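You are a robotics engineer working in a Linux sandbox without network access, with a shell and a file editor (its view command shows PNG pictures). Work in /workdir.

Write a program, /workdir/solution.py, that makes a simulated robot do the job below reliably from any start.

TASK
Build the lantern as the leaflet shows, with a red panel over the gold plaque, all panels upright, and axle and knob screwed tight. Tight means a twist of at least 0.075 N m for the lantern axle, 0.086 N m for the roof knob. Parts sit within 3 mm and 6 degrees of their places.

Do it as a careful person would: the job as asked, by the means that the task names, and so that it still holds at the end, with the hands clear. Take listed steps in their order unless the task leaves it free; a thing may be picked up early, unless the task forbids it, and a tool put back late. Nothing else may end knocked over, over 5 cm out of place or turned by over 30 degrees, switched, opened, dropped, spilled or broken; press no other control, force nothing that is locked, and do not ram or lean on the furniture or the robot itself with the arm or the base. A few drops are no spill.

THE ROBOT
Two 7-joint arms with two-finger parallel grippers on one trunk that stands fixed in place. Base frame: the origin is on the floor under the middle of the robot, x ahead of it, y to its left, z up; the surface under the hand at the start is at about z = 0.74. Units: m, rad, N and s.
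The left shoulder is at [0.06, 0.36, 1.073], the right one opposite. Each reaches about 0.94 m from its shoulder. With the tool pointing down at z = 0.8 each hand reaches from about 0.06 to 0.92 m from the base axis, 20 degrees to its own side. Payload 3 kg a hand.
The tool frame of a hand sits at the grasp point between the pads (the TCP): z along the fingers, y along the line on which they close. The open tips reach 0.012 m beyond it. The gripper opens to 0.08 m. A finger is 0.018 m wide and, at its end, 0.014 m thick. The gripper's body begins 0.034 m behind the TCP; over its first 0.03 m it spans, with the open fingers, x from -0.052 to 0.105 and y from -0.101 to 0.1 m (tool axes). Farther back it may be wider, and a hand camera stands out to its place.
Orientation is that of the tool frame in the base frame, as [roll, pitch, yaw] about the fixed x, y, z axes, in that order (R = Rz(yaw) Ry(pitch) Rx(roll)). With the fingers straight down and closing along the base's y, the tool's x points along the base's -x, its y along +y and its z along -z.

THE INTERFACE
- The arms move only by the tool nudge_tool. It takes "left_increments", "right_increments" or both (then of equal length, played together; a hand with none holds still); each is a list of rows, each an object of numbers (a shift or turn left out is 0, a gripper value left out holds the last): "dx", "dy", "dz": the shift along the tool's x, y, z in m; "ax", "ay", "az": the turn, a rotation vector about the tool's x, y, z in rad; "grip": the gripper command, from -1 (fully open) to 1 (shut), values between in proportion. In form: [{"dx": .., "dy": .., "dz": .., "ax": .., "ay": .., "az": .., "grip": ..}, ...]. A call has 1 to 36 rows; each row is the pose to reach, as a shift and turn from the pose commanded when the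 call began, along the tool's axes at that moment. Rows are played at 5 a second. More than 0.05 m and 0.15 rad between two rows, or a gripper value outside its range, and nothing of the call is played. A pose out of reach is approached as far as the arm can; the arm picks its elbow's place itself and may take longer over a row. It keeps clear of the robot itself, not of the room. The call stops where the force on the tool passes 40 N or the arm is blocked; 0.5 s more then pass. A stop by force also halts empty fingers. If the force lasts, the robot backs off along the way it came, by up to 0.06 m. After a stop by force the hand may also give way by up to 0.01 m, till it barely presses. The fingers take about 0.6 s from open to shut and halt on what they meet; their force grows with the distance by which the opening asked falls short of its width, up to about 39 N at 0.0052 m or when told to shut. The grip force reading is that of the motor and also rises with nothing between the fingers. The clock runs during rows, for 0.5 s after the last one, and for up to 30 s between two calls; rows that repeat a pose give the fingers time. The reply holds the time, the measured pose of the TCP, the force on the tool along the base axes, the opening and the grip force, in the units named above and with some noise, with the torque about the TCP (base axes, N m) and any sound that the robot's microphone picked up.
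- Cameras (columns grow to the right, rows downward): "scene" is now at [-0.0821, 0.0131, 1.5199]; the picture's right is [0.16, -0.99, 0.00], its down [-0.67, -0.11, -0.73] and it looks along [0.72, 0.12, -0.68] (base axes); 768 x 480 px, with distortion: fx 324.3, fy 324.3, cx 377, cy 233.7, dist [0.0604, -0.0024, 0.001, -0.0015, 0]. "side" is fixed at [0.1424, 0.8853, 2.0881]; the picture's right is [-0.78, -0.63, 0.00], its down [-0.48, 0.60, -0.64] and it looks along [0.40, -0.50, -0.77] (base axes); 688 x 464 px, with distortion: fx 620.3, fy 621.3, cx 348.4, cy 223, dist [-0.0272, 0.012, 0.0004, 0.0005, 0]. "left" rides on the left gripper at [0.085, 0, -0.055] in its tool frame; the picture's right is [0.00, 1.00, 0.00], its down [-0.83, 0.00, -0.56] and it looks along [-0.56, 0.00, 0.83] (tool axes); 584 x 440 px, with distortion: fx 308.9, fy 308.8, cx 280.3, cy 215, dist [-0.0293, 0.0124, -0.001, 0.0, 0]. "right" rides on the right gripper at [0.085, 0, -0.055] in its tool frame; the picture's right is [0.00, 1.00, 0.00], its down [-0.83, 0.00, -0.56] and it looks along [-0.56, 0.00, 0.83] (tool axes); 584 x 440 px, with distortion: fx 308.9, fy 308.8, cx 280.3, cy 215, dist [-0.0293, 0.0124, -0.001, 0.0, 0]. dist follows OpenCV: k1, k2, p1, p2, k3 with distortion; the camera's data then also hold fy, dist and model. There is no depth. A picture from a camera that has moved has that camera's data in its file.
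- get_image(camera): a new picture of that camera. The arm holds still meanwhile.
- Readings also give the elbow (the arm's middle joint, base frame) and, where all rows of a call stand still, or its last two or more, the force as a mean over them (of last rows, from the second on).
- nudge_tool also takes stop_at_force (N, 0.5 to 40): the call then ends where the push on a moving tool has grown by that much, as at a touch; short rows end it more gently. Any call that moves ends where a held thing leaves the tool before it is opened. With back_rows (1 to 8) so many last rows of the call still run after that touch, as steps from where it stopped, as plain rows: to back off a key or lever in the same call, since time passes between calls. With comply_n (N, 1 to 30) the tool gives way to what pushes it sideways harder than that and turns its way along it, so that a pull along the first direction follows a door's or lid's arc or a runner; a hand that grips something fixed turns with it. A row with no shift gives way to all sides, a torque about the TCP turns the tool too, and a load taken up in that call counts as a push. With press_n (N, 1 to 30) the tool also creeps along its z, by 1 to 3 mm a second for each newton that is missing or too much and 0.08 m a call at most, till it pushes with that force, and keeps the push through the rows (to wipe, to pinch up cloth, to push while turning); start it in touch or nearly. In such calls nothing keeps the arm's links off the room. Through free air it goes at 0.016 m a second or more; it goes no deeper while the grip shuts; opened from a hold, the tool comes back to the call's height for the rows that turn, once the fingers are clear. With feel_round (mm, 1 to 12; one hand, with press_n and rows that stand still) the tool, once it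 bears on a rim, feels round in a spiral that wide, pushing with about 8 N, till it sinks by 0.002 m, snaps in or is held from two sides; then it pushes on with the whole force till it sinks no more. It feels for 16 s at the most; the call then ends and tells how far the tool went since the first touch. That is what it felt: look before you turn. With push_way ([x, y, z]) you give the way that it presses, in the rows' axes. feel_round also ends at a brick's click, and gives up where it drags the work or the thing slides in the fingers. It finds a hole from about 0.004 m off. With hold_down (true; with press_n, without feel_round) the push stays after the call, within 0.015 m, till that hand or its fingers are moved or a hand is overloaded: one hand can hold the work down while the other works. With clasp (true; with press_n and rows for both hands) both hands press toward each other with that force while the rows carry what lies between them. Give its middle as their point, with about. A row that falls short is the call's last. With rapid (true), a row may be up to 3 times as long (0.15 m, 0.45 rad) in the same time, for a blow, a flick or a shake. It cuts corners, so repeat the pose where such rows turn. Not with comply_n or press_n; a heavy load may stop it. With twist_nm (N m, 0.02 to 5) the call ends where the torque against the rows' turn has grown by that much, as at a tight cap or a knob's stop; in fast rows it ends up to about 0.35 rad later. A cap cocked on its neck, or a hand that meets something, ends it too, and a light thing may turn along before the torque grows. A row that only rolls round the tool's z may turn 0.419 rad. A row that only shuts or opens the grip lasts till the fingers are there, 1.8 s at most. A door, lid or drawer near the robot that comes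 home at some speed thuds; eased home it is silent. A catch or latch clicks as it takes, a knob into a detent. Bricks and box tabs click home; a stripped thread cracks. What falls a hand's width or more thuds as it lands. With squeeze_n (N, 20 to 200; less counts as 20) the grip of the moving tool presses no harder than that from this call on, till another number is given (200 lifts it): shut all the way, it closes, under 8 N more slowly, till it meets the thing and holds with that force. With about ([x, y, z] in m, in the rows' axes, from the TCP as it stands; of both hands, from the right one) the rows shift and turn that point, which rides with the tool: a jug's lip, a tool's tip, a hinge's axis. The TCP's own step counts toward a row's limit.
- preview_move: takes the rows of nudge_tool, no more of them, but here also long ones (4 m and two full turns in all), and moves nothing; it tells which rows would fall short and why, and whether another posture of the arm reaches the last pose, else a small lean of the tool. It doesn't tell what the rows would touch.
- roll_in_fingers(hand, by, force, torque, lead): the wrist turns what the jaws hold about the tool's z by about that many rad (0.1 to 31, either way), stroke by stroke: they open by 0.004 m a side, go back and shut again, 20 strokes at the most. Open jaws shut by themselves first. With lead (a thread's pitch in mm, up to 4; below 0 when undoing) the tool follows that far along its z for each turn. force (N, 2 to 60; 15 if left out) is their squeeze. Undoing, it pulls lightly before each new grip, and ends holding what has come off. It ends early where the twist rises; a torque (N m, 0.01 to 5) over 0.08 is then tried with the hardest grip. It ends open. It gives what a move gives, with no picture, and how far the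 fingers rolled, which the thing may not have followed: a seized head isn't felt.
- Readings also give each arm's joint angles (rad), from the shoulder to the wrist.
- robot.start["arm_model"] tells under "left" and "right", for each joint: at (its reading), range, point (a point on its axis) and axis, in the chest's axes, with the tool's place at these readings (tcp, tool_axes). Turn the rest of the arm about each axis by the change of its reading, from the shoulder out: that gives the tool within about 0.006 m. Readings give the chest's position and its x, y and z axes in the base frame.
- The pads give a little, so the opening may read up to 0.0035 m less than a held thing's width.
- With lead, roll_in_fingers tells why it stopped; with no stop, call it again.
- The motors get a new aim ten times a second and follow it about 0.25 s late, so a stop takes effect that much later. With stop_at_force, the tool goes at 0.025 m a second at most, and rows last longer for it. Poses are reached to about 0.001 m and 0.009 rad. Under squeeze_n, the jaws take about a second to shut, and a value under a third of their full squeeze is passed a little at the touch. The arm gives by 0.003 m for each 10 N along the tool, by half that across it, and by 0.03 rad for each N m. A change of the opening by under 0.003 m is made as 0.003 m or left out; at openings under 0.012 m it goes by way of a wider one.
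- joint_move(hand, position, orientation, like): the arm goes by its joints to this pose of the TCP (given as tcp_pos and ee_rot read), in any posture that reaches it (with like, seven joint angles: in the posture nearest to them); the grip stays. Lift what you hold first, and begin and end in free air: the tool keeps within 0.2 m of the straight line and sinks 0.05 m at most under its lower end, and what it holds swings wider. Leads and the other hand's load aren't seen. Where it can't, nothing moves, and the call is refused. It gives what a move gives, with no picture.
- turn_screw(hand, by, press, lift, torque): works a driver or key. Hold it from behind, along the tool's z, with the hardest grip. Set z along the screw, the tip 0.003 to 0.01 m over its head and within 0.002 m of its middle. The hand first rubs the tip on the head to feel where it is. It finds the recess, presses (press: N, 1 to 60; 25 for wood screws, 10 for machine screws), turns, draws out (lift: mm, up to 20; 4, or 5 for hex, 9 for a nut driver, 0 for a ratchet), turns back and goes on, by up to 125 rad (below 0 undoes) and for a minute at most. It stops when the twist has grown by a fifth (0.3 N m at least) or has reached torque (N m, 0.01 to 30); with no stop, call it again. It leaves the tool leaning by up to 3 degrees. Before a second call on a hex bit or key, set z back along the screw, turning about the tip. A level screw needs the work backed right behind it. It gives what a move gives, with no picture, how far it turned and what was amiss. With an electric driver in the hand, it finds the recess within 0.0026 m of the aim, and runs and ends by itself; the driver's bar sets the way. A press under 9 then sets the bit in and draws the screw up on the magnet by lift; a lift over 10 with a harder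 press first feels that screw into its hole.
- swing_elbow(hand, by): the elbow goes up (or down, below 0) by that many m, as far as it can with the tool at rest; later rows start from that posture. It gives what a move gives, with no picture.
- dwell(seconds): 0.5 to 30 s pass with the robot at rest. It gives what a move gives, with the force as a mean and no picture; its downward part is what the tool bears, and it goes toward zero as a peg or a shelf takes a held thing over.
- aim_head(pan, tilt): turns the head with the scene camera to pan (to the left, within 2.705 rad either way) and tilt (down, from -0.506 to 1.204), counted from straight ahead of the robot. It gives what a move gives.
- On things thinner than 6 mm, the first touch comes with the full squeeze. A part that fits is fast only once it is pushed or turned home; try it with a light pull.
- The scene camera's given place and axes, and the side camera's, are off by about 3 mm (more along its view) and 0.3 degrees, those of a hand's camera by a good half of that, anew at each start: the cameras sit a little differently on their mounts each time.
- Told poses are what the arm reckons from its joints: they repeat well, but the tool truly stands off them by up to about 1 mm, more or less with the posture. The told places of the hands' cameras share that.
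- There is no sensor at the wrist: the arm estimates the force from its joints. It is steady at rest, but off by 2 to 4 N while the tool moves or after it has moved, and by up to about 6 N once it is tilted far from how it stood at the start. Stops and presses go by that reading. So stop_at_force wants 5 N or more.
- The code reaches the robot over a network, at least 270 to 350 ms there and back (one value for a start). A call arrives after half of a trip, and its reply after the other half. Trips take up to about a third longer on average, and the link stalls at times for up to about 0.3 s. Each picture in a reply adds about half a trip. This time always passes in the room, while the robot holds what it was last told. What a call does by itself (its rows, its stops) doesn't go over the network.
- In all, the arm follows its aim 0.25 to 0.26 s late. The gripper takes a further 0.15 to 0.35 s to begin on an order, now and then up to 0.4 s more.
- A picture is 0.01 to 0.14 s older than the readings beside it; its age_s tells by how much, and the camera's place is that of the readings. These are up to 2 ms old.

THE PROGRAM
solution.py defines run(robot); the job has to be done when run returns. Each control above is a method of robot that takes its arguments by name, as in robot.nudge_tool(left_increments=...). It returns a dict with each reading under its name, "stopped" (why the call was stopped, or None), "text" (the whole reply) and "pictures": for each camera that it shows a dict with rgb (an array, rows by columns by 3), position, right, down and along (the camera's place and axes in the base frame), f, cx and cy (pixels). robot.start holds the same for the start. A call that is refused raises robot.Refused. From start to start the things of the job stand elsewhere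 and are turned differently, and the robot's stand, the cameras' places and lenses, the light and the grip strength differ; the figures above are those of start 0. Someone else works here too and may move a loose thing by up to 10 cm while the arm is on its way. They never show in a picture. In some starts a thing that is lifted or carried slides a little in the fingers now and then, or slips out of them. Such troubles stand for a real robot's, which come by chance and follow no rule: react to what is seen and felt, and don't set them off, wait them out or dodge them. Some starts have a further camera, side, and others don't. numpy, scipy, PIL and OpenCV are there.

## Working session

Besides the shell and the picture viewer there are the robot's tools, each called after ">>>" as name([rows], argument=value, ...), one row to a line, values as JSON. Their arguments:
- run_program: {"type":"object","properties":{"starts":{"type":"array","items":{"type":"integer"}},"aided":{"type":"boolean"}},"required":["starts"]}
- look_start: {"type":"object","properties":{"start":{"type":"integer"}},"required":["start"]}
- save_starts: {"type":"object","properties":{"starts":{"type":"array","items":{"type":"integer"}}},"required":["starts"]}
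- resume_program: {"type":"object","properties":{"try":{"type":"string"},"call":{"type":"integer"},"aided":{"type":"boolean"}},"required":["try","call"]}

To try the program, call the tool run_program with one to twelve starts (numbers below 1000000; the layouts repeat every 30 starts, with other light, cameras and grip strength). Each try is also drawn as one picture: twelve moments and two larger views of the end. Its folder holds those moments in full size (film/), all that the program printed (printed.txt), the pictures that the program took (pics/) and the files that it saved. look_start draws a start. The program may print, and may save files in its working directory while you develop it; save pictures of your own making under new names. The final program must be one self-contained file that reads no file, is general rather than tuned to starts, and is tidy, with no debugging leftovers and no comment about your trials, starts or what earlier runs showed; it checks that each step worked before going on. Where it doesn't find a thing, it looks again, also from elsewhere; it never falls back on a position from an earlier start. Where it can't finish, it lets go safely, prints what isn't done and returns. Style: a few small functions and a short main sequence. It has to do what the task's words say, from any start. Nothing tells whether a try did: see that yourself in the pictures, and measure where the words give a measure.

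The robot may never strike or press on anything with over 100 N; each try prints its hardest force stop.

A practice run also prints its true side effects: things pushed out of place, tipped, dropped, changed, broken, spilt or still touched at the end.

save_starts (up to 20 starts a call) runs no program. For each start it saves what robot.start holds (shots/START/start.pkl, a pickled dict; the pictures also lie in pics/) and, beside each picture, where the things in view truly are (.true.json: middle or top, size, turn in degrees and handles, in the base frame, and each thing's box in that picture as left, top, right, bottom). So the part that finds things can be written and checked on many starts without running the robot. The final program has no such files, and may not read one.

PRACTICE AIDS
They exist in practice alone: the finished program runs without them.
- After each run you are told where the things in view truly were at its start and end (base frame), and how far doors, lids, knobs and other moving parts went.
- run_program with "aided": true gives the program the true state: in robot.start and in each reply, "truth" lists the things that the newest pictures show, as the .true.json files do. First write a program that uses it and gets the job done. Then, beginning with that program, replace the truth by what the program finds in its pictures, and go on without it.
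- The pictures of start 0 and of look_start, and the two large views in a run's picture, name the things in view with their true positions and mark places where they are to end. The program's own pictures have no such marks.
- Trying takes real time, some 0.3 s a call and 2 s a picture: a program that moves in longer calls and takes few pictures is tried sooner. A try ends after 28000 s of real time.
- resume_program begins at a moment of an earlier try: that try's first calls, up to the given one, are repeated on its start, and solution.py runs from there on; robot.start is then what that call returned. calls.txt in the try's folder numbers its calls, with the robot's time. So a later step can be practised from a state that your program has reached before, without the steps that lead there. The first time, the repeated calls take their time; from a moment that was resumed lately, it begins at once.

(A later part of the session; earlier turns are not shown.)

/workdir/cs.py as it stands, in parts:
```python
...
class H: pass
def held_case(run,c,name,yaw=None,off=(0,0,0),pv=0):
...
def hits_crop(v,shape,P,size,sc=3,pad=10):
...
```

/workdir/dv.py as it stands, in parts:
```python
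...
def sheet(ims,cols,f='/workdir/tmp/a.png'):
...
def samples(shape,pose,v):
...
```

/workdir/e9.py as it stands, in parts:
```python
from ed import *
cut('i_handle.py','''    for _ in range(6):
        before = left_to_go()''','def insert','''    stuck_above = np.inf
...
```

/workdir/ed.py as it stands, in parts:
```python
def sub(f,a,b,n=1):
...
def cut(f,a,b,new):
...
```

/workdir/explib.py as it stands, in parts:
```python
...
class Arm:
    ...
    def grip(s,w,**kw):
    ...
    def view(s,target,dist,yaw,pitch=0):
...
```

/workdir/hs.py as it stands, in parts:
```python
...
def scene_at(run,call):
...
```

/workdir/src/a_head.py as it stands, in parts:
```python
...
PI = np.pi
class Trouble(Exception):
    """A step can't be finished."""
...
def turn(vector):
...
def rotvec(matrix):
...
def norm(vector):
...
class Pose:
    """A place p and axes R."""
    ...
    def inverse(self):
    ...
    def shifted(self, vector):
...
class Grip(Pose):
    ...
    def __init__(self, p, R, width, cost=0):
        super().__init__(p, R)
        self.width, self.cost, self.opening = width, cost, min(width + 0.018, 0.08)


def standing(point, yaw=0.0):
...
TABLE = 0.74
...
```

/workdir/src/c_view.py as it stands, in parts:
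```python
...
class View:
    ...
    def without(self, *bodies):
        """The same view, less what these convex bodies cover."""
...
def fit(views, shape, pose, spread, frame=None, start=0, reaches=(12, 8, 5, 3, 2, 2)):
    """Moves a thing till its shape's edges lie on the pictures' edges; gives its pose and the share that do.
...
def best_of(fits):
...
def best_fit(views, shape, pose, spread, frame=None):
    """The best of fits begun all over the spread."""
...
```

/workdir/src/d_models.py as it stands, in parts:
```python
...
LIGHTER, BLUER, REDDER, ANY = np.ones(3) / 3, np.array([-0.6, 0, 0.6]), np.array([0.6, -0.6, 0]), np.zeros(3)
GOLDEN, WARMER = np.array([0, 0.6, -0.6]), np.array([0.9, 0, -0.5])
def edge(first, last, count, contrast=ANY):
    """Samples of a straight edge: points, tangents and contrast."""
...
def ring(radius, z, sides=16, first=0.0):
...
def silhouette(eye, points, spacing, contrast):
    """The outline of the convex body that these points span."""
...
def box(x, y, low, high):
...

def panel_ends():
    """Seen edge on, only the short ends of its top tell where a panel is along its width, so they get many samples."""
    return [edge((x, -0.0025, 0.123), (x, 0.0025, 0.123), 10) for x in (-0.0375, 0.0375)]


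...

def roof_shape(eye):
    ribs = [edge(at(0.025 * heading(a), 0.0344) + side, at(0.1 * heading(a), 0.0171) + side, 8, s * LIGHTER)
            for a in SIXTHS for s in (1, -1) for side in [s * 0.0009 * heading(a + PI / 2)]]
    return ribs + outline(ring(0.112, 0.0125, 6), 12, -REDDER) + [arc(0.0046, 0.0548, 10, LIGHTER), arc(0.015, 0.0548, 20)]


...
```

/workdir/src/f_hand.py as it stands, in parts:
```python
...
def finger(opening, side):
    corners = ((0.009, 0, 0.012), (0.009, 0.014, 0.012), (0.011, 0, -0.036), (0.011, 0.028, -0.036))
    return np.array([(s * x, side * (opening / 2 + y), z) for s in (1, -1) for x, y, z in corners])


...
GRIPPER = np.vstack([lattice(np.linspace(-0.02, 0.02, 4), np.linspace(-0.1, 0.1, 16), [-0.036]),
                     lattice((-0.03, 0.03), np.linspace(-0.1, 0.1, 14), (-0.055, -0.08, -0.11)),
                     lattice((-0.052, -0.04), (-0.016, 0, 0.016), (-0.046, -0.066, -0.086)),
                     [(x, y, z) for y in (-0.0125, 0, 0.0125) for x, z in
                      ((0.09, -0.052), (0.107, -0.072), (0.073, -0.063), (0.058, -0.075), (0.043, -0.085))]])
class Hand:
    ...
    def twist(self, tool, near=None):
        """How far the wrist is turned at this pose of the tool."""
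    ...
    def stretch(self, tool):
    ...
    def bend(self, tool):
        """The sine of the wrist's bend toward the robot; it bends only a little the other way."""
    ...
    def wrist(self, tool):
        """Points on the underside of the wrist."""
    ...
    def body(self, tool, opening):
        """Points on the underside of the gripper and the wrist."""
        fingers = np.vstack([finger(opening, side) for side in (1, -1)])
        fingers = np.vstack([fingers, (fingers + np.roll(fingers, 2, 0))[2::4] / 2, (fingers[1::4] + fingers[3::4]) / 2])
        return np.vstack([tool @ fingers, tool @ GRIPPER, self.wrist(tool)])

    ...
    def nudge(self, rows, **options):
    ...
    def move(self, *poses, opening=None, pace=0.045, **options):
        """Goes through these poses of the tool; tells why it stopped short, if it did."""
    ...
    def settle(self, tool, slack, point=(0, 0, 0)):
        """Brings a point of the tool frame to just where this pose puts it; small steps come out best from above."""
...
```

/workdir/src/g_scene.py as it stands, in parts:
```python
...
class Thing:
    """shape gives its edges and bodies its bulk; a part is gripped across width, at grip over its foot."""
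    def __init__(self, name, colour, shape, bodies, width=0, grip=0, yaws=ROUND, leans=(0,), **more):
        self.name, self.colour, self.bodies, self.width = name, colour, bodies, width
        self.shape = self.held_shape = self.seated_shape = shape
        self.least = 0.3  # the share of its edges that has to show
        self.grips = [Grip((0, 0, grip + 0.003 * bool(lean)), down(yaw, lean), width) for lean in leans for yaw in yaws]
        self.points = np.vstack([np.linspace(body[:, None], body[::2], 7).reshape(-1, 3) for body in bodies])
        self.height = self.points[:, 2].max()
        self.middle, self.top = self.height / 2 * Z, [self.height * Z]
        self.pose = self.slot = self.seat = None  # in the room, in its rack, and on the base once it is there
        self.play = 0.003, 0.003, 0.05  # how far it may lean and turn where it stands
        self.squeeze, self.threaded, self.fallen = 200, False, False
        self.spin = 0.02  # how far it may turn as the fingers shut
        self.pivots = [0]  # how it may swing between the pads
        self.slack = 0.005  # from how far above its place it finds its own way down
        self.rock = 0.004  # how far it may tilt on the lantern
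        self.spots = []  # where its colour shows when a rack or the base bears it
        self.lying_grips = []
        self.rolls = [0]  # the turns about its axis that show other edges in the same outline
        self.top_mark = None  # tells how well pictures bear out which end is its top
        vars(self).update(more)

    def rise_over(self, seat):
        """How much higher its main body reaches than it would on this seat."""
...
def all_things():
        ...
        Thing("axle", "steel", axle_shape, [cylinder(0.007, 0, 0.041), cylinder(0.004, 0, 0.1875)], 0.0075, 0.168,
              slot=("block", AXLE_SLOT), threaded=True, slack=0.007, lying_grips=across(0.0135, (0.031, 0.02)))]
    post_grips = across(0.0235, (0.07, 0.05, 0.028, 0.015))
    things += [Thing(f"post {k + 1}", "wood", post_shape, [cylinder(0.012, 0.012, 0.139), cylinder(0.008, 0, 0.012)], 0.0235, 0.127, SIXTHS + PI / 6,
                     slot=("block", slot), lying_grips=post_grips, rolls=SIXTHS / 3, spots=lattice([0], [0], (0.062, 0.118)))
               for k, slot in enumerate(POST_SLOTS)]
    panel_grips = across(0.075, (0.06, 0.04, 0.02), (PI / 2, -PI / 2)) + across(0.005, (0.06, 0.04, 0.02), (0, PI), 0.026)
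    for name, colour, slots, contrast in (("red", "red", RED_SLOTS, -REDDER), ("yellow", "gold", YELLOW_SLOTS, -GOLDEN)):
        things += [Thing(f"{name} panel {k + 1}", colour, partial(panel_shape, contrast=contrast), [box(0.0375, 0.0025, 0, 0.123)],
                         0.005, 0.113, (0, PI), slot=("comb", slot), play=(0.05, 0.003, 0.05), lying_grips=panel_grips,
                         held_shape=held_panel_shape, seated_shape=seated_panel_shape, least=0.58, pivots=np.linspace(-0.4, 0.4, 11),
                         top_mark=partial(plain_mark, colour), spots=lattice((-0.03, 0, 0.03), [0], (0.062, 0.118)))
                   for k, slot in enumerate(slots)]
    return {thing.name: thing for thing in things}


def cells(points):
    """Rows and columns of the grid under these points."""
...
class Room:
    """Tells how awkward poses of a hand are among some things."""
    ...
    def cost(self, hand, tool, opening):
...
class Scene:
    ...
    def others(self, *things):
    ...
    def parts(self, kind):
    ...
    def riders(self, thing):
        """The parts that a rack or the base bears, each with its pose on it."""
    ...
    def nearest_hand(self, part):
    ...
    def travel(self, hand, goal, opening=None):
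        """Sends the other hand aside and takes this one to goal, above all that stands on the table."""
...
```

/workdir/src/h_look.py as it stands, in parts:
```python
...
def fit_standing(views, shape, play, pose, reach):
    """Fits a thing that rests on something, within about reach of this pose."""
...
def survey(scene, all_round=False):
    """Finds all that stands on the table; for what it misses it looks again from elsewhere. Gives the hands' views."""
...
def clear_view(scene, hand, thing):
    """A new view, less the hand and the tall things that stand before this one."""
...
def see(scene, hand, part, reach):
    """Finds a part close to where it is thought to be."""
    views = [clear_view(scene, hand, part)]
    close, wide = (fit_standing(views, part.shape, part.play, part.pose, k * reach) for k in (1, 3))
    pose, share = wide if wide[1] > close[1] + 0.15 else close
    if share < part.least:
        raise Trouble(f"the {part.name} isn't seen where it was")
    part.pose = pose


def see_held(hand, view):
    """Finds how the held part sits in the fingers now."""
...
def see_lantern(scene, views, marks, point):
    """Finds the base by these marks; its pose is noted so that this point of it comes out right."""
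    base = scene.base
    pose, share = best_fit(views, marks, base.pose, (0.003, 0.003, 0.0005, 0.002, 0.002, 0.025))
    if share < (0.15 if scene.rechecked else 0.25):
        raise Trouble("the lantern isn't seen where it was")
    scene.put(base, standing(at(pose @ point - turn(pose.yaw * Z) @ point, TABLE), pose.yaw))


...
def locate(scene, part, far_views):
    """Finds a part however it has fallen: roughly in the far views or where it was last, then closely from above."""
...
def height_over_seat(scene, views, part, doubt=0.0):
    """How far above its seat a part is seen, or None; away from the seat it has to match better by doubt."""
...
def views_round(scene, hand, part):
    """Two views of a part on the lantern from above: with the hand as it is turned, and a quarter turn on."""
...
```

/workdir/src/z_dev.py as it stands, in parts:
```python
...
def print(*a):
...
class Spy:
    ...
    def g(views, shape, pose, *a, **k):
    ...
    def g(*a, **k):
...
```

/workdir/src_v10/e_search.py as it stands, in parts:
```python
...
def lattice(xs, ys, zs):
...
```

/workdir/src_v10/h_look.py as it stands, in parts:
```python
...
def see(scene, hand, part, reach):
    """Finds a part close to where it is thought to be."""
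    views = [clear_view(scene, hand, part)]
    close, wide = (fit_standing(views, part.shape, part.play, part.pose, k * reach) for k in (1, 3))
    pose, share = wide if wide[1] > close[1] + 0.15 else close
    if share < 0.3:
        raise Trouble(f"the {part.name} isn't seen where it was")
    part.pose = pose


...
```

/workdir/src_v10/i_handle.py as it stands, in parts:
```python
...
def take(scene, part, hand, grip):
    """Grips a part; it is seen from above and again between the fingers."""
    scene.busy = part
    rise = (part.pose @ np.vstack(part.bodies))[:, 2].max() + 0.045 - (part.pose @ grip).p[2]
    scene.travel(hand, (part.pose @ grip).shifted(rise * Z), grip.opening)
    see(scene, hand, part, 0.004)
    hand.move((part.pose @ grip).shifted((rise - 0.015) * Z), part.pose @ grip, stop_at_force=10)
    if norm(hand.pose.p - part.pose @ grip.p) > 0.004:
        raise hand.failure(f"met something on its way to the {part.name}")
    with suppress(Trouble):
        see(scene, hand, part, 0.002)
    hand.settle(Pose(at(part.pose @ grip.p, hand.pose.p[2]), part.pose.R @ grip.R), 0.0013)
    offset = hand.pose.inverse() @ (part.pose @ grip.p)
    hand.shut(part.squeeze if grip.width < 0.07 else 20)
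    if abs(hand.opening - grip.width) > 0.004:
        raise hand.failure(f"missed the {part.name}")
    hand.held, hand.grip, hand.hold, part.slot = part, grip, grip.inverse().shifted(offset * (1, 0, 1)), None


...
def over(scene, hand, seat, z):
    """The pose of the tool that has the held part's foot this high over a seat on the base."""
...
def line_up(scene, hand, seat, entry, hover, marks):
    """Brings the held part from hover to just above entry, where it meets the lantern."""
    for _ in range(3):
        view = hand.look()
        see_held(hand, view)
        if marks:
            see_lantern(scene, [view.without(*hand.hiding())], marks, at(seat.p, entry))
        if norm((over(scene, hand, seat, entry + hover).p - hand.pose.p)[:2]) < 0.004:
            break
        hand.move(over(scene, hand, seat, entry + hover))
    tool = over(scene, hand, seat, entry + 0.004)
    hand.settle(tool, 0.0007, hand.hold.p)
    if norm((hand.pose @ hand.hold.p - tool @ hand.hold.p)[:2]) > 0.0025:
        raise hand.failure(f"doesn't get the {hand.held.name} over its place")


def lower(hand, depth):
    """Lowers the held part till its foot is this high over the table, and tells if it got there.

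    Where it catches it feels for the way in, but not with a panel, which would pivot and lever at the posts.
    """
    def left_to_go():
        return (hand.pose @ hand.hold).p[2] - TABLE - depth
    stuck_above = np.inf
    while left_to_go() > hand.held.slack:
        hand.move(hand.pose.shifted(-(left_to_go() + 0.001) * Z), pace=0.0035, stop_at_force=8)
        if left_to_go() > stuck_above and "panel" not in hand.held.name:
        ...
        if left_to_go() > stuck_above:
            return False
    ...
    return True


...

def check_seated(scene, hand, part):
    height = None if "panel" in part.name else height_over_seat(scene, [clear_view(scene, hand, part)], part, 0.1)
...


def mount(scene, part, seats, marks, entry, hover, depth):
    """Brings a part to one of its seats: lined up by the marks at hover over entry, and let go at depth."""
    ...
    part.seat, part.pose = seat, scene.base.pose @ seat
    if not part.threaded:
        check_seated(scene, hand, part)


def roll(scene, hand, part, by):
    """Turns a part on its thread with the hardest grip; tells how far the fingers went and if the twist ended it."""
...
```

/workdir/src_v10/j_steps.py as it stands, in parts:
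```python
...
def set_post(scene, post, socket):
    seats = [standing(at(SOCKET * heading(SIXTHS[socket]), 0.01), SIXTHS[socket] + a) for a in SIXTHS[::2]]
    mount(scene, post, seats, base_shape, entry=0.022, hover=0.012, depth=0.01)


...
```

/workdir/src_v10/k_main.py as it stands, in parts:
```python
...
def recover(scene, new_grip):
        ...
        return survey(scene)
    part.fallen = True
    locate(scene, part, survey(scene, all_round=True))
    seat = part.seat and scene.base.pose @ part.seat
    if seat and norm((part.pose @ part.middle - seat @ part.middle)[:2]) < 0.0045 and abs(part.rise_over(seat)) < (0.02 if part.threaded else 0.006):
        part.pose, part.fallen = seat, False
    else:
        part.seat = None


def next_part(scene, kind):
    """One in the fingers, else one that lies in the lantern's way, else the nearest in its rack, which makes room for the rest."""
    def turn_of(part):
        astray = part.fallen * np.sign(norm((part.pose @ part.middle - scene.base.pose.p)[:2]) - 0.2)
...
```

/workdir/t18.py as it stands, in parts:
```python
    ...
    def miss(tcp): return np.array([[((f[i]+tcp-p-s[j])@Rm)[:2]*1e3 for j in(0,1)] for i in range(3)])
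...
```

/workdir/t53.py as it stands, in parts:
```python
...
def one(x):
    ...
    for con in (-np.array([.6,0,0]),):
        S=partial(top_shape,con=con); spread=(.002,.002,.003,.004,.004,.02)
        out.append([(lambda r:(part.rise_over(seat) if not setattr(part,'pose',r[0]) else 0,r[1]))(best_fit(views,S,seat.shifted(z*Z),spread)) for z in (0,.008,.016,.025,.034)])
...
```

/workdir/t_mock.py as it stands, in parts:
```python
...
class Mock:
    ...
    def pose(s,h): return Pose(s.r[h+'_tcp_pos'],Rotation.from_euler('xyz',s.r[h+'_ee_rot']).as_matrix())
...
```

```bash
cd /workdir && python - <<'EOF'
from ed import *
cut('d_models.py','def panel_ends(','def roof_shape','''PANEL_BODY = box(0.0375, 0.0025, 0, 0.123)
PANEL_ENDS = [edge((x, -0.0025, 0.123), (x, 0.0025, 0.123), 10) for x in (-0.0375, 0.0375)]


def panel_shape(eye, contrast, held=False):
    """Seen edge on, only short edges tell where a panel is along its width: the ends of its top and, if held, its foot."""
    if not (abs(eye[1]) < 0.04 < abs(eye[0]) and eye[2] > 0.123):
        return silhouette(eye, PANEL_BODY, 0.005, contrast)
    x, y = np.sign(eye[0]) * np.array([0.0375, 0.002])
    sides = silhouette(eye, PANEL_BODY, 0.005, ANY if held else -WARMER)
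    foot = [edge((x, y, 0.004), (x, -y, 0.004), 20, WARMER)]
    return [[samples[side[0][:, 2] > 0.02] for samples in side] for side in sides] + PANEL_ENDS + foot * held


def seated_panel_shape(eye):
    return [edge((-0.03, y, 0.123), (0.03, y, 0.123), 20) for y in (-0.0025, 0.0025)] + PANEL_ENDS * int(abs(eye[1]) < 0.04)


''')
cut('g_scene.py','        things += [Thing(f"{name} panel','    return {thing.name','''        shape = partial(panel_shape, contrast=contrast)
        things += [Thing(f"{name} panel {k + 1}", colour, shape, [PANEL_BODY], 0.005, 0.113, (0, PI), slot=("comb", slot),
                         held_shape=partial(shape, held=True), seated_shape=seated_panel_shape, least=0.62,
                         play=(0.05, 0.003, 0.05), pivots=np.linspace(-0.4, 0.4, 11), lying_grips=panel_grips,
                         top_mark=partial(plain_mark, colour), spots=lattice((-0.03, 0, 0.03), [0], (0.062, 0.118)))
                   for k, slot in enumerate(slots)]
''')
sub('g_scene.py',"self.least = 0.3  # the share of its edges that has to show","self.least = 0.25  # the share of its edges that has to show in the fingers and on its seat")
sub('h_look.py',"    if share < part.least:\n        raise Trouble(f\"the {part.name} isn't seen where it was\")","    if share < 0.3:\n        raise Trouble(f\"the {part.name} isn't seen where it was\")")
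EOF
python t59.py panel
sed -i "s/S=partial(top_shape,con=con)/S=seated_panel_shape/" t53.py; python t53.py | awk '{split($4,a,":"); if (a[2]<0.85) print}'
cat > t61.py <<'EOF'
from cs import *
ims=[]
for run,c in (('033_start189',329),('033_start189',322),('032_start150',364),('029_start120',258),('028_start76',202)):
    h,v=held_case(run,c,'red panel 1'); h.held.least=0; t=time.time(); see_held(h,v); g=h.held.grips[0]
    print((h.hold@g.p*1e3).round(1),rotvec((h.hold@g).R).round(3),fit([v],h.held.held_shape,h.pose@h.hold,np.zeros(6),reaches=(2,))[1],time.time()-t); ims.append(hits_crop(v,h.held.held_shape,h.pose@h.hold,(262,800),4))
sheet(ims,5)
EOF
python t61.py
```

```text
panel 58 above [0.71 0.77 0.91] between [0.38 0.49 0.71] held [0.72 0.78 0.92]
   |d| x [0.22 0.62 1.28] y [0.12 0.28 0.63]  held grip [ 0.09 -0.04 -0.22] foot [-0.04 -0.04] sd [0.74 0.05]
      start76 yellow panel 2 262 [0.85 0.85 0.68 0.67] d [-0.7  0.3  0.5] [267.     0.8    0.88   0.55  -1.19  -0.02  -0.16   0.05  -0.03]
      start79 yellow panel 1 418 [0.88 0.88 0.94 0.94] d [ 1.3 -0.2 -0.5] [423.     0.97   0.97   0.71  -1.02  -0.05  -0.07  -0.77  -0.08]
      start79 yellow panel 2 433 [0.93 0.93 0.83 0.84] d [ 0.3  0.2 -0. ] [439.     0.88   0.97   0.51   0.72  -0.04  -1.29  -1.77  -0.04]
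      start90 red panel 3 270 [0.77 0.77 0.38 0.37] d [ 0.2 -0.1 -0.1] [276.     0.93   0.93   0.57   0.38  -0.08   0.36   0.78   0.22]
      start90 yellow panel 1 288 [0.83 0.83 0.48 0.49] d [ 0.1 -0.3 -0. ] [294.     0.9    0.9    0.45  -0.06  -0.08  -0.64  -0.37   0.06]
      start109 yellow panel 2 285 [0.91 0.91 0.88 0.9 ] d [ 0.2  0.1 -0.1] [291.     0.88   0.96   0.61   0.72  -0.04  -0.7    0.84  -0.07]
      start120 red panel 3 227 [0.87 0.87 0.5  0.49] d [ 0.5 -0.   0. ] [232.     0.96   0.96   0.59  -0.34  -0.01  -0.37  -0.89  -0.04]
      start120 yellow panel 1 252 [0.85 0.85 0.55 0.55] d [ 0.3 -0.1 -0.2] [258.     0.95   0.96   0.4   -3.27   0.02  -2.22  -4.84  -0.05]
      start183 red panel 1 191 [0.96 0.96 0.45 0.47] d [ 0.4  0.  -0. ] [196.     0.77   0.77   0.52   0.28  -0.04  -0.14   0.18  -0.02]
      start183 red panel 3 222 [0.37 0.9  0.44 0.43] d [ 0.   0.3 -0.1] [228.     0.87   0.87   0.64   0.12  -0.04   0.     0.37   0.01]
      start189 yellow panel 2 316 [0.88 0.89 0.92 0.92] d [ 0.4  0.  -0.1] [322.     0.87   0.94   0.56  -3.01  -0.    -1.91  -6.42  -0.  ]
90 253 r1 2:0.79 8:0.74 14:0.49 22:0.27 36:0.22
90 268 r2 2:0.84 2:0.84 17:0.63 23:0.34 35:0.24
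120 250 r3 -3:0.38 12:0.32 21:0.38 27:0.39 32:0.37
120 270 y1 -5:0.41 6:0.33 14:0.30 28:0.36 41:0.32
150 372 r1 1:0.17 11:0.28 22:0.24 27:0.22 36:0.25
189 338 y2 2:0.62 3:0.61 12:0.39 30:0.47 34:0.47
189 368 y3 2:0.44 12:0.56 18:0.56 23:0.45 27:0.24
[-1.3 -0.  -2.2] [-0.    -0.244  0.004] 0.5726861527164777 1.150888442993164
[-3.  -0.  -1.9] [-0.    -0.03   0.003] 0.8716756030535087 1.1693425178527832
[-0.3  0.   0.2] [ 0.    -0.083  0.003] 0.6675888394028562 1.1787307262420654
[-3.3  0.  -2.2] [ 0.001 -0.014  0.002] 0.9510082517917721 1.1715764999389648
[ 0.1 -0.   0.2] [-0.     0.008  0.001] 0.6868868030179506 1.1789271831512451
```

```bash
cd /workdir && sed -i 's/least=0.62/least=0.5/' src/g_scene.py && python t58.py post | grep -v '^$' | cut -c1-100; python t58.py axle | grep -v '^$' | tr '\n' ' '; for k in lamp drum roof knob; do python t58.py $k | grep -v lineups | tr '\n' ' '; done
```

```text
028_start102 0 lineups 
028_start76 6 lineups 
028_start79 6 lineups 
   290 post 3: 150! 137 
   317 post 1: 151! 137 
   344 post 5: 151! 137 
   359 post 4: 151! 151! F134
028_start90 6 lineups 
   203 post 4: 147! 137 
029_start106 6 lineups 
   112 post 1: 151! F137 
   126 post 2: 149! 149! F138 
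   141 post 3: 151! F137 
   179 post 6: 149! 149! F138
029_start109 6 lineups 
   210 post 4: 147! 147! F137
029_start120 6 lineups 
   155 post 4: 147! 137 
029_start132 6 lineups 
   149 post 2: 148! 137 
   176 post 4: 151! 151! F148 148! F146 146! F143 143! F141 141! F139 
   263 post 1: 147! 137
031_start107 0 lineups 
031_start117 0 lineups 
031_start91 0 lineups 
031_start98 0 lineups 
032_start139 6 lineups 
   196 post 2: 151! 151! F137 
   211 post 1: 148! 137 
   225 post 6: 148! 137 
   239 post 5: 151! 151! F137 
032_start150 6 lineups 
   224 post 1: 151! 151! F137 
   266 post 4: 150! 150! F136 
   294 post 6: 151! 151! F137
032_start152 0 lineups 
032_start162 19 lineups 
   404 post 2: 151! 151! F148 
   441 post 3: 150! 150! F148 
   464 post 4: 151! 151! F148 
   472 post 4: 147! 147! F145 
   478 post 4: 145! 144! F142 
   486 post 4: 142! 142! F139 
   492 post 4: 139! 139! F136 
   511 post 4: 136! 136! F134 
   518 post 4: 133! 133! F131 
   524 post 4: 131! 131! F117 
033_start183 6 lineups 
033_start185 12 lineups 
   253 post 4: 147! 136 
   300 post 1: 150! 150! F149 
   308 post 1: 149! 149! F148 
   315 post 1: 148! 148! F147 
   321 post 1: 147! 146! F145 
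   329 post 1: 145! 145! F144 
033_start189 7 lineups 
   156 post 3: 150! 137 
   198 post 6: 151! 151! F136 
   229 post 4: 151! 151! F149 
033_start194 12 lineups 
   168 post 4: 148! 137 
   183 post 5: 151! 151! F137 
   200 post 6: 151! 151! F151 
   207 post 6: 150! 150! F150 
   213 post 6: 150! 150! F150 
   221 post 6: 149! 149! F149 
   229 post 6: 149! 149! F149 
028_start102 1 lineups     170 axle: 204! 204! F203 202! F188 028_start76 1 lineups  028_start79 1 lineups     228 axle: 204! 193! 028_start90 1 lineups  029_start106 2 lineups     46 axle: 193!  029_start109 3 lineups     44 axle: 205! 204! F194 194! F194 194 F194 194 F194 194 F194     70 axle: 194!  029_start120 2 lineups  029_start132 2 lineups     45 axle: 203! 193  031_start107 0 lineups  031_start117 12 lineups     149 axle: 205! 205! F205     156 axle: 205! 205! F205     339 axle: 197! 196! F196     347 axle: 206! 206! F194 194! F194     359 axle: 205! 205! F205  031_start91 4 lineups     94 axle: 203! 203! F202     100 axle: 202! 202! F201     108 axle: 201! 200! F188  031_start98 0 lineups  032_start139 2 lineups  032_start150 2 lineups  032_start152 0 lineups  032_start162 13 lineups     115 axle: 203! 203! F203     123 axle: 204! 204! F204     130 axle: 203! 203! F203     138 axle: 204! 204! F204     145 axle: 204! 204! F204     164 axle: 204! 203! F203     172 axle: 203! 203! F203     180 axle: 203! 203! F203     186 axle: 203! 203! F203     193 axle: 217! 217! F217  033_start183 2 lineups  033_start185 2 lineups  033_start189 2 lineups  033_start194 2 lineups  193! 234! 192    713 roof: 253! 252! F201 201! F196 249! 249! F198 232! 232! F204 201! 205! 205! F200 249! 249! F231 231! F196 232! 232! F190    742 knob: 224! 224! F217 
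```

```bash
cd /workdir && python - <<'EOF'
from ed import *
cut('i_handle.py','def lower(','def check_seated','''def lower(hand, depth, feel):
    """Lowers the held part till its foot is this high over the table, and tells if it got there.

    Where it catches, it is pushed again and may feel for the way in; not so a panel, which would swing and lever at the posts.
    """
    def left_to_go():
        return (hand.pose @ hand.hold).p[2] - TABLE - depth
    stiff = len(hand.held.pivots) == 1
    stuck_above = np.inf if stiff else hand.held.slack
    while left_to_go() > hand.held.slack:
        hand.move(hand.pose.shifted(-(left_to_go() + 0.001) * Z), pace=0.0035, stop_at_force=8)
        if left_to_go() > stuck_above and stiff and feel:
            hand.nudge([{}], press_n=10, feel_round=4, push_way=(-Z @ hand.pose.R).tolist())
        if left_to_go() > stuck_above:
            return False
        stuck_above = max(left_to_go() - 0.004, hand.held.slack)
    return True


def insert(scene, hand, seat, marks, entry, hover, depth):
    """Lines the held part up and lowers it; where it doesn't go in, it is lifted and tried anew, then a little to each side."""
    scene.travel(hand, over(scene, hand, seat, entry + hover))
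    for tries, aside in enumerate((0 * Z, 0 * Z, *ring(0.0014, 0, 3, PI / 6))):
        line_up(scene, hand, seat @ Pose(aside), entry, hover, marks)
        if lower(hand, depth, feel=tries > 0):
            return
        hand.move(hand.pose.shifted((TABLE + entry + hover - (hand.pose @ hand.hold).p[2]) * Z), pace=0.01)
    raise Trouble(f"the {hand.held.name} doesn't go in")


''')
cut('i_handle.py','def check_seated','def mount(','''def is_seated(scene, hand, part, glance=False):
    """Whether a part is seen on its seat: at a glance from where the hand is, or else from two sides."""
    views = [clear_view(scene, hand, part)] if glance else views_round(scene, hand, part)
    height = height_over_seat(scene, views, part, 0.1)
    return height is not None and abs(height) < 0.005 or glance and is_seated(scene, hand, part)


''')
sub('i_handle.py','''    if not part.threaded:
        check_seated(scene, hand, part)
''','''    if not part.threaded and not is_seated(scene, hand, part, glance="panel" not in part.name):
        raise Trouble(f"the {part.name} isn't seen in its place")
''')
sub('i_handle.py',"hand.settle(tool, 0.0007, hand.hold.p)","hand.settle(tool, 0.0005, hand.hold.p)")
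sub('i_handle.py',"    offset = hand.pose.inverse() @ (part.pose @ grip.p)\n","    miss = hand.pose.inverse() @ part.pose @ grip\n")
sub('i_handle.py',"    hand.held, hand.grip, hand.hold, part.slot = part, grip, grip.inverse().shifted(offset * (1, 0, 1)), None\n",
"    hand.held, hand.grip, part.slot = part, grip, None\n    hand.hold = Pose(miss.p * (1, 0, 1), turn(rotvec(miss.R) * Y)) @ grip.inverse()  # the pads square the rest\n")
sub('j_steps.py',"entry=0.022, hover=0.012, depth=0.01)","entry=0.022, hover=0.035, depth=0.01)")
sub('h_look.py','''    base = scene.base
    pose, share = best_fit(views, marks''','''    base = scene.base
    if marks is base_shape:
        views = [view.without(*[part.pose @ body for part, _ in scene.riders(base) for body in part.bodies]) for view in views]
    pose, share = best_fit(views, marks''')
cut('k_main.py','    part.fallen = True\n    locate(','def next_part','''    part.fallen = True
    views = survey(scene, all_round=True)
    if not part.seat or part.threaded or not is_seated(scene, scene.nearest_hand(part), part):
        locate(scene, part, views)
    seat = part.seat and scene.base.pose @ part.seat
    if seat and norm((part.pose @ part.middle - seat @ part.middle)[:2]) < 0.0045 and abs(part.rise_over(seat)) < (0.02 if part.threaded else 0.006):
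        part.pose, part.fallen = seat, False
    else:
        part.seat = None


''')
EOF
W=250 ./l 033_start185 336 425 'PRINT|plan|> |located|stopp|force' | cut -c1-250
```

```text
[338 946s] > survey
[343 955s] fit st <lambda> [.5372 .1201 .7402] d [-2.8 -1.9 .2] [1 0 86] share .57
[343 955s] fit st <lambda> [.5371 .1202 .7403] d [5.7 -6.2 .3] [1 -1 0] share .56
[348 972s] nudge l 5 {sf: 8} [.5695 .1991 .87] F [-.4 -1.6 4.6] o .0236 30.5 q [-.1 .3 .4 2.3 -.3 .6 1.2]
[351 975s] PRINT done: post in socket 6
[351 975s] plan red panel 1 left [0 0 .113] .005 twists -.78 -1.48 stretch .562 .377 cost 1.1 2.7 lean .00 [.4692 .1482 .8095] .0s
[351 975s] > take red panel 1 left
[354 985s] nudge l 2 {sf: 10} [.5612 -.0554 .8812] F [-.1 -2.1 1.2] o .0226 .0 q [.1 .7 .7 1.8 -.5 .9 -.5] TOUCH2
[354 985s] PRINT trouble: the left hand met something on its way to the red panel 1
[354 985s] > recover
[360 996s] > survey
[373 1018s] fit st <lambda> [.5377 .1199 .7399] d [-2.3 -2.1 -.1] [2 0 2] share .61
[373 1018s] fit st <lambda> [.5377 .1199 .7399] d [0 -.5 -.1] [2 0 2] share .61
[373 1018s] > locate red panel 1
[373 1018s] > hunt red panel 1
[381 1051s] > hunt red panel 1
[381 1051s] > fit_any_way red panel 1
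[388 1069s] > hunt red panel 1
[388 1069s] > fit_any_way red panel 1
[388 1069s] located [.5667 -.0542 .8091] [0 -.09 1] axis [.09 .01 1]
[388 1069s] PRINT trouble: no hand gets at the red panel 1
[388 1069s] > recover
[394 1083s] > survey
[407 1104s] fit st <lambda> [.5378 .1202 .74] d [-2.2 -1.8 0] [3 0 0] share .61
[407 1104s] fit st <lambda> [.5378 .1202 .74] d [.1 .3 0] [3 0 0] share .61
[407 1104s] > locate red panel 1
[407 1104s] > hunt red panel 1
[415 1136s] > hunt red panel 1
[415 1136s] > fit_any_way red panel 1
[422 1155s] > hunt red panel 1
[422 1155s] > fit_any_way red panel 1
[422 1155s] located [.5672 -.0541 .809] [0 -.09 1] axis [.09 .01 1]
[422 1155s] PRINT trouble: no hand gets at the red panel 1
[422 1155s] > recover
```

```bash
cd /workdir && W=250 ./l 033_start185 351 355 | cut -c1-220; grep -n 'fit_standing\|genexpr' runs/033_start185/log.txt | grep '^.*\[353' ; python m.py 2 780 033_start185:c353 033_start185:c388; cat > t62.py <<'EOF'
from cs import *
sc=scene_at('033_start185',351); part=sc.things['red panel 1']
for t in sc.parts('panel'): print(t.name,t.pose.p,t.pose.yaw)
P=standing((.5667,-.0542,.8091),part.pose.yaw)
for s in (1,-1):
    part.pose=Pose(P.p,turn(s*.09*P.R[:,0])@P.R)@Pose(-part.middle); print(part.pose.R[:,2]); room=Room(sc.others(part))
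    for h in sc.hands:
        for g in part.grips:
            tool=part.pose@g; pts=h.body(tool,g.opening); bad=pts[:,2]<room.grown[0][1][cells(pts)]
            print(h.name,room.cost(h,tool,g.opening),h.stretch(tool),h.twist(tool),h.bend(tool),(tool.inverse()@pts[bad])[:3])
EOF
python t62.py
```

```text
[351 975s] fit height_over_seat post [.5691 .1993 .7499] d [-.6 -.2 -.1] [1 0 0] share .78
[351 975s] fit height_over_seat post [.569 .1992 .7503] d [-.8 -.3 -7.7] [1 -1 1] share .77
[351 975s] fit height_over_seat post [.569 .1992 .7649] d [-.7 -.3 -1.1] [1 0 -4] share .55
[351 975s] fit height_over_seat post [.5692 .1993 .7734] d [-.6 -.2 -1.6] [1 0 -2] share .52
[351 975s] fit height_over_seat post [.5691 .1993 .7874] d [-.6 -.2 3.4] [1 0 -2] share .50
[351 975s] PRINT done: post in socket 6
[351 975s] plan red panel 1 left [0 0 .113] .005 twists -.78 -1.48 stretch .562 .377 cost 1.1 2.7 lean .00 [.4692 .1482 .8095] .0s
[351 975s] > take red panel 1 left
[352 981s] nudge l 22 [.5597 -.0562 .9161] F [.8 -.1 1.2] o .0226 .0 q [.1 .6 .7 1.8 -.5 .9 -.5]
[353 981s] fit st panel [.561 -.0557 .748] d [1.5 .3 0] [1 -5 -44] share .32
[353 981s] fit st panel [.562 -.0631 .748] d [2.5 -7.1 0] [0 0 -13] share .35
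[354 985s] nudge l 2 {sf: 10} [.5612 -.0554 .8812] F [-.1 -2.1 1.2] o .0226 .0 q [.1 .7 .7 1.8 -.5 .9 -.5] TOUCH2
[354 985s] PRINT trouble: the left hand met something on its way to the red panel 1
[354 985s] > recover
[355 986s] nudge l 1 [.5613 -.0554 .8813] F [.2 -1.8 .9] o .0376 .1 q [.1 .7 .7 1.8 -.5 .9 -.5]
868:[353 981s]   fit fit_standing panel_shape [ 0.561  -0.0557  0.748 ] d [1.5 0.3 0. ] [  1.  -5. -44.] share 0.32
869:[353 981s]   fit fit_standing panel_shape [ 0.562  -0.0631  0.748 ] d [ 2.5 -7.1  0. ] [  0.  -0. -13.] share 0.35
red panel 1 [ 0.5595 -0.056   0.748 ] -1.4766622556037299
red panel 2 [ 0.6113 -0.0511  0.748 ] -1.4766622556037299
red panel 3 [ 0.663  -0.0462  0.748 ] -1.4766622556037299
yellow panel 1 [ 0.5698 -0.1655  0.748 ] -1.4766622556037299
yellow panel 2 [ 0.6216 -0.1606  0.748 ] -1.4766622556037299
yellow panel 3 [ 0.6734 -0.1557  0.748 ] -1.4766622556037299
[-0.0895 -0.0084  0.996 ]
left 1.7730623423449772 0.5504338063506209 -0.7863772498047252 0.6033905442868877 []
left inf 0.5504338063506209 2.355215403785068 0.6033905442868878 []
right inf 0.4834560728576546 -2.023078776879191 0.49113950023025793 []
right 1.626215438337065 0.4834560728576546 1.118513876710602 0.4911395002302578 []
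[0.0895 0.0084 0.996 ]
left inf 0.5833657197995321 -0.7963197980694265 0.7575903088045478 [[ 0.01    0.0325 -0.012 ]
 [-0.01    0.0325 -0.012 ]]
left inf 0.5833657197995322 2.345272855520366 0.7575903088045481 [[ 0.01   -0.0325 -0.012 ]
 [-0.01   -0.0325 -0.012 ]]
right inf 0.5251355450471785 -2.0162906295206238 0.6971278698146343 [[ 0.01    0.0325 -0.012 ]
 [-0.01    0.0325 -0.012 ]]
right inf 0.5251355450471785 1.1253020240691693 0.6971278698146341 [[ 0.01   -0.0325 -0.012 ]
 [-0.01   -0.0325 -0.012 ]]
```

View /workdir/tmp/a.png

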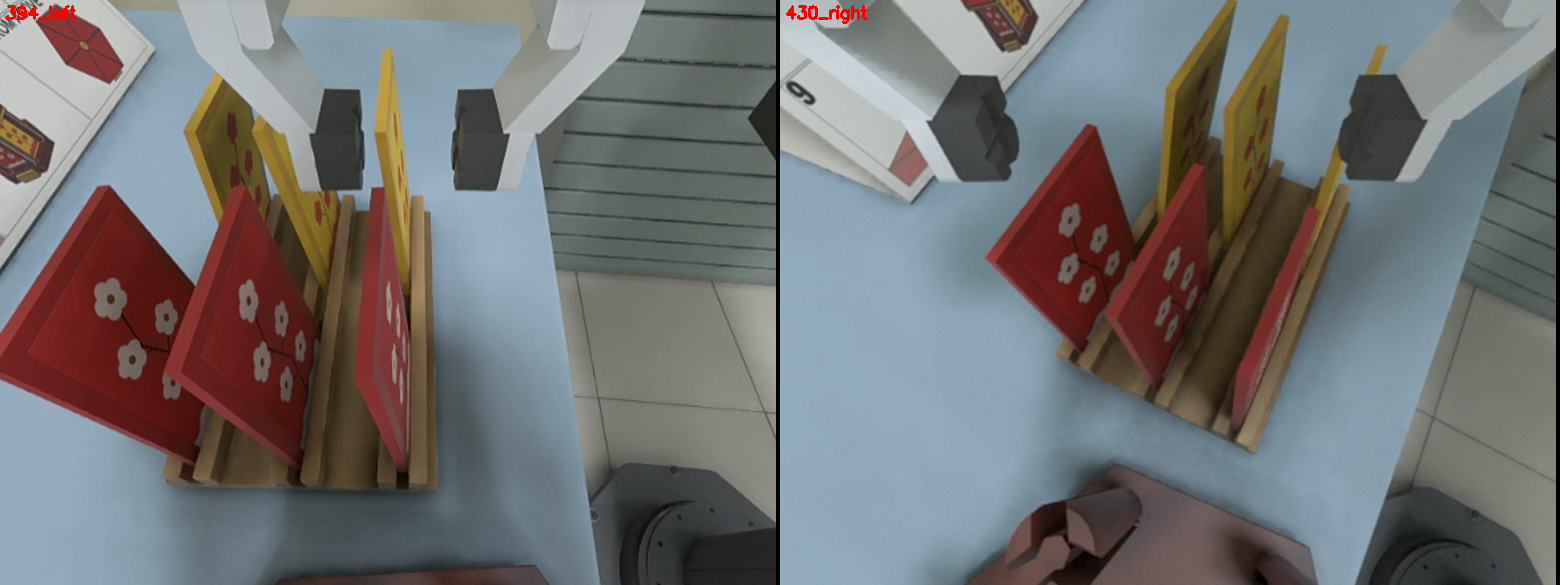

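```bash
cd /workdir && python - <<'EOF'
from ed import *
sub('a_head.py',"min(width + 0.018, 0.08)","min(width + 0.018, 3.5 * width, 0.08)")
EOF
python t62.py | tail -5; cat > t63.py <<'EOF'
from cs import *
sc=scene_at('033_start185',351); part=sc.things['red panel 1']
v=VC('033_start185',353); h=H(); h.look=lambda:v; h.hiding=lambda:[v.tool@finger(.023,s) for s in(1,-1)]
see(sc,h,part,.004); print(part.pose@part.middle,part.pose.R[:,2])
EOF
python t63.py; grep -n 'PRINT trouble' runs/033_start185/log.txt | head -5 | cut -c1-200
```

```text
[0.0895 0.0084 0.996 ]
left inf 0.5833657197995321 -0.7963197980694265 0.7575903088045478 [[-0.01    0.0297 -0.012 ]]
left inf 0.5833657197995322 2.345272855520366 0.7575903088045481 [[ 0.01   -0.0297 -0.012 ]]
right inf 0.5251355450471785 -2.0162906295206238 0.6971278698146343 [[-0.01    0.0297 -0.012 ]]
right inf 0.5251355450471785 1.1253020240691693 0.6971278698146341 [[ 0.01   -0.0297 -0.012 ]]
[ 0.5539 -0.0488  0.8092] [-0.0088 -0.0004  1.    ]
65:[27 62s] PRINT trouble: the knob has slipped out of the fingers
354:[128 430s] PRINT trouble: the right hand stopped in row 1 (right hand): the force on the tool passed its limit at 40 N (the readings are from after the stop); the commanded pose is now the measure
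524:[189 580s] PRINT trouble: the post 1 has slipped out of the fingers
820:[334 940s] PRINT trouble: the post 1 doesn't go in
871:[354 985s] PRINT trouble: the left hand met something on its way to the red panel 1
```

```bash
cd /workdir && python - <<'EOF'
from ed import *
sub('f_hand.py',"""    corners = ((0.009, 0, 0.012), (0.009, 0.014, 0.012), (0.011, 0, -0.036), (0.011, 0.028, -0.036))
    return np.array([(s * x, side * (opening / 2 + y), z) for s in (1, -1) for x, y, z in corners])""",
"""    sections = (0.009, 0.014, 0.012), (0.01, 0.017, -0.011), (0.011, 0.028, -0.036)
    return np.array([(s * x, side * (opening / 2 + y), z) for s in (1, -1) for x, thick, z in sections for y in (0, thick)])""")
sub('f_hand.py',"""        fingers = np.vstack([finger(opening, side) for side in (1, -1)])
        fingers = np.vstack([fingers, (fingers + np.roll(fingers, 2, 0))[2::4] / 2, (fingers[1::4] + fingers[3::4]) / 2])
        return np.vstack([tool @ fingers, tool @ GRIPPER, self.wrist(tool)])""",
"""        return np.vstack([tool @ finger(opening, 1), tool @ finger(opening, -1), tool @ GRIPPER, self.wrist(tool)])""")
sub('g_scene.py',"        self.pivots = [0]  # how it may swing between the pads\n","        self.pivots = self.sways = [0]  # how it may swing between the pads, and lean in its slot\n")
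sub('g_scene.py',"play=(0.05, 0.003, 0.05), pivots=np.linspace(-0.4, 0.4, 11), lying_grips=panel_grips,","play=(0.04, 0.003, 0.05), pivots=np.linspace(-0.4, 0.4, 11), sways=(0, -0.08, 0.08), lying_grips=panel_grips,")
cut('h_look.py',"    close, wide = (fit_standing(","    pose, share = wide if wide[1] > close[1] + 0.15",
'''    close = fit_standing(views, part.shape, part.play, part.pose, reach)
    swayed = [part.pose @ Pose((0, 0, 0), turn(sway * X)) for sway in part.sways]
    wide = best_of(fit_standing(views, part.shape, part.play, start, 3 * reach) for start in swayed)
''')
EOF
python t62.py | tail -4; python t63.py; python t59.py panel | head -3; W=250 ./l 033_start185 120 130 | cut -c1-220;  python m.py 2 780 033_start185:c127
```

```text
left 3.5618307038561903 0.5833657197995321 -0.7963197980694265 0.7575903088045478 []
left inf 0.5833657197995322 2.345272855520366 0.7575903088045481 []
right inf 0.5251355450471785 -2.0162906295206238 0.6971278698146343 []
right 3.415672276843421 0.5251355450471785 1.1253020240691693 0.6971278698146341 []
[ 0.5647 -0.0529  0.8089] [0.0903 0.0063 0.9959]
panel 58 above [0.71 0.78 0.91] between [0.38 0.49 0.71] held [0.72 0.78 0.92]
   |d| x [0.22 0.62 1.38] y [0.12 0.29 0.63]  held grip [ 0.09 -0.04 -0.22] foot [-0.04 -0.04] sd [0.74 0.05]
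      start76 yellow panel 2 262 [0.85 0.85 0.85 0.45 0.69 0.67 0.36 0.67] d [-0.8  0.3  0.5] [267.     0.8    0.88   0.55  -1.19  -0.02  -0.16   0.05  -0.03]
[120 413s] nudge l 14 [.6602 .2812 1.1199] F [1.4 .5 -.3] o .08 .1 q [-.3 .5 .5 1.3 -.1 1.8 .2]
[121 416s] nudge r 11 [.6595 -.1998 1.1178] F [-.7 .2 .8] o .08 .0 q [.2 .5 0 1.3 .1 1.8 .2]
[124 416s] search [base] [.54 .122 .74] yaw -3.12 score .88
[124 416s] fit st base [.5375 .1208 .7405] d [-2.5 -1.2 .5] [0 0 127] share .72
[124 416s] fit st base [.5443 .1204 .74] d [1.6 .3 0] [0 0 -6] share .08
[124 416s] search [roof] [.848 .446 .74] yaw .79 score .89
[124 416s] fit st roof [.8524 .4476 .7401] d [4.4 1.6 .1] [0 0 43] share .80
[124 416s] fit st roof [.8524 .4476 .74] d [.1 .4 0] [0 0 0] share .80
[124 416s] search [] [.608 .442 .74] yaw -.09 score .83
[124 416s] fit st block [.608 .4408 .7395] d [0 -1.2 -.5] [-1 0 15] share .82
[124 416s] fit st block [.608 .4408 .7395] d [-.4 .2 -.5] [-1 0 1] share .82
[124 416s] search [] [.624 -.102 .74] yaw -1.48 score .70
[124 416s] fit st comb [.6205 -.1054 .74] d [-3.5 -3.4 0] [0 0 15] share .69
[124 416s] fit st comb [.6205 -.1055 .74] d [.1 -.2 0] [0 0 -1] share .68
[124 416s] search [leaflet] [.872 -.282 .74] yaw .17 score .85
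[124 416s] search [drum] [.732 .626 .74] yaw .00 score .62
[124 416s] fit st drum [.7392 .6483 .7405] d [7.2 22.3 .5] [0 0 0] share .60
[124 416s] fit st drum [.7394 .6489 .74] d [-.2 .2 0] [0 0 0] share .61
[124 416s] search [lamp] [.768 -.11 .74] yaw .00 score .93
[124 416s] fit st lamp [.7711 -.1151 .74] d [3.1 -5.1 0] [0 0 0] share .68
[124 416s] fit st lamp [.772 -.1152 .74] d [-.2 0 0] [0 0 0] share .61
[124 416s] search [knob] [.536 .682 .74] yaw .00 score .88
[124 416s] knob [.5296 .6969 .7522] [.28 -.96 0] share .83
[124 416s] PRINT done: finding the plaque
[124 416s] plan lamp right [0 0 .0145] .054 twists -.33 -.12 stretch .674 .592 cost 3.4 2.6 lean .00 [.5375 .1208 .909] .0s
[124 416s] > take lamp right
[125 424s] nudge l 11 [.42 .5001 1.1196] F [-.8 -1.8 -.2] o .08 .1 q [-.6 -.5 .2 2.5 .1 1.2 -.5]
[126 428s] nudge r 12 [.7726 -.1145 .8074] F [-.4 -.1 -.2] o .072 .0 q [.3 1 0 1.2 0 .9 .3]
[127 428s] fit st lamp [.7716 -.1153 .7408] d [-.4 -.1 .8] [0 0 0] share .92
[127 428s] fit st lamp [.7716 -.1153 .7408] d [-.4 -.1 .8] [0 0 0] share .92
[128 430s] nudge r 2 {sf: 10} [.7724 -.1141 .8039] F [-.5 .8 .4] o .072 .0 q [.3 1 0 1.2 0 .9 .3] stopped in row 1 (right hand): the force on the tool passed its limit at 40 N (the readings are from after the stop); th
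[128 430s] PRINT trouble: the right hand stopped in row 1 (right hand): the force on the tool passed its limit at 40 N (the readings are from after the stop); the commanded pose is now the measured one
[128 430s] > recover
[129 431s] nudge l 1 [.4201 .4999 1.1197] F [-1.6 -1.5 -.3] o .08 .1 q [-.6 -.5 .2 2.5 .1 1.2 -.5]
[130 432s] nudge l 2 [.42 .5 1.1698] F [-1.1 -1.0 .3] o .08 .1 q [-.6 -.6 .2 2.4 .1 1.3 -.5]
```

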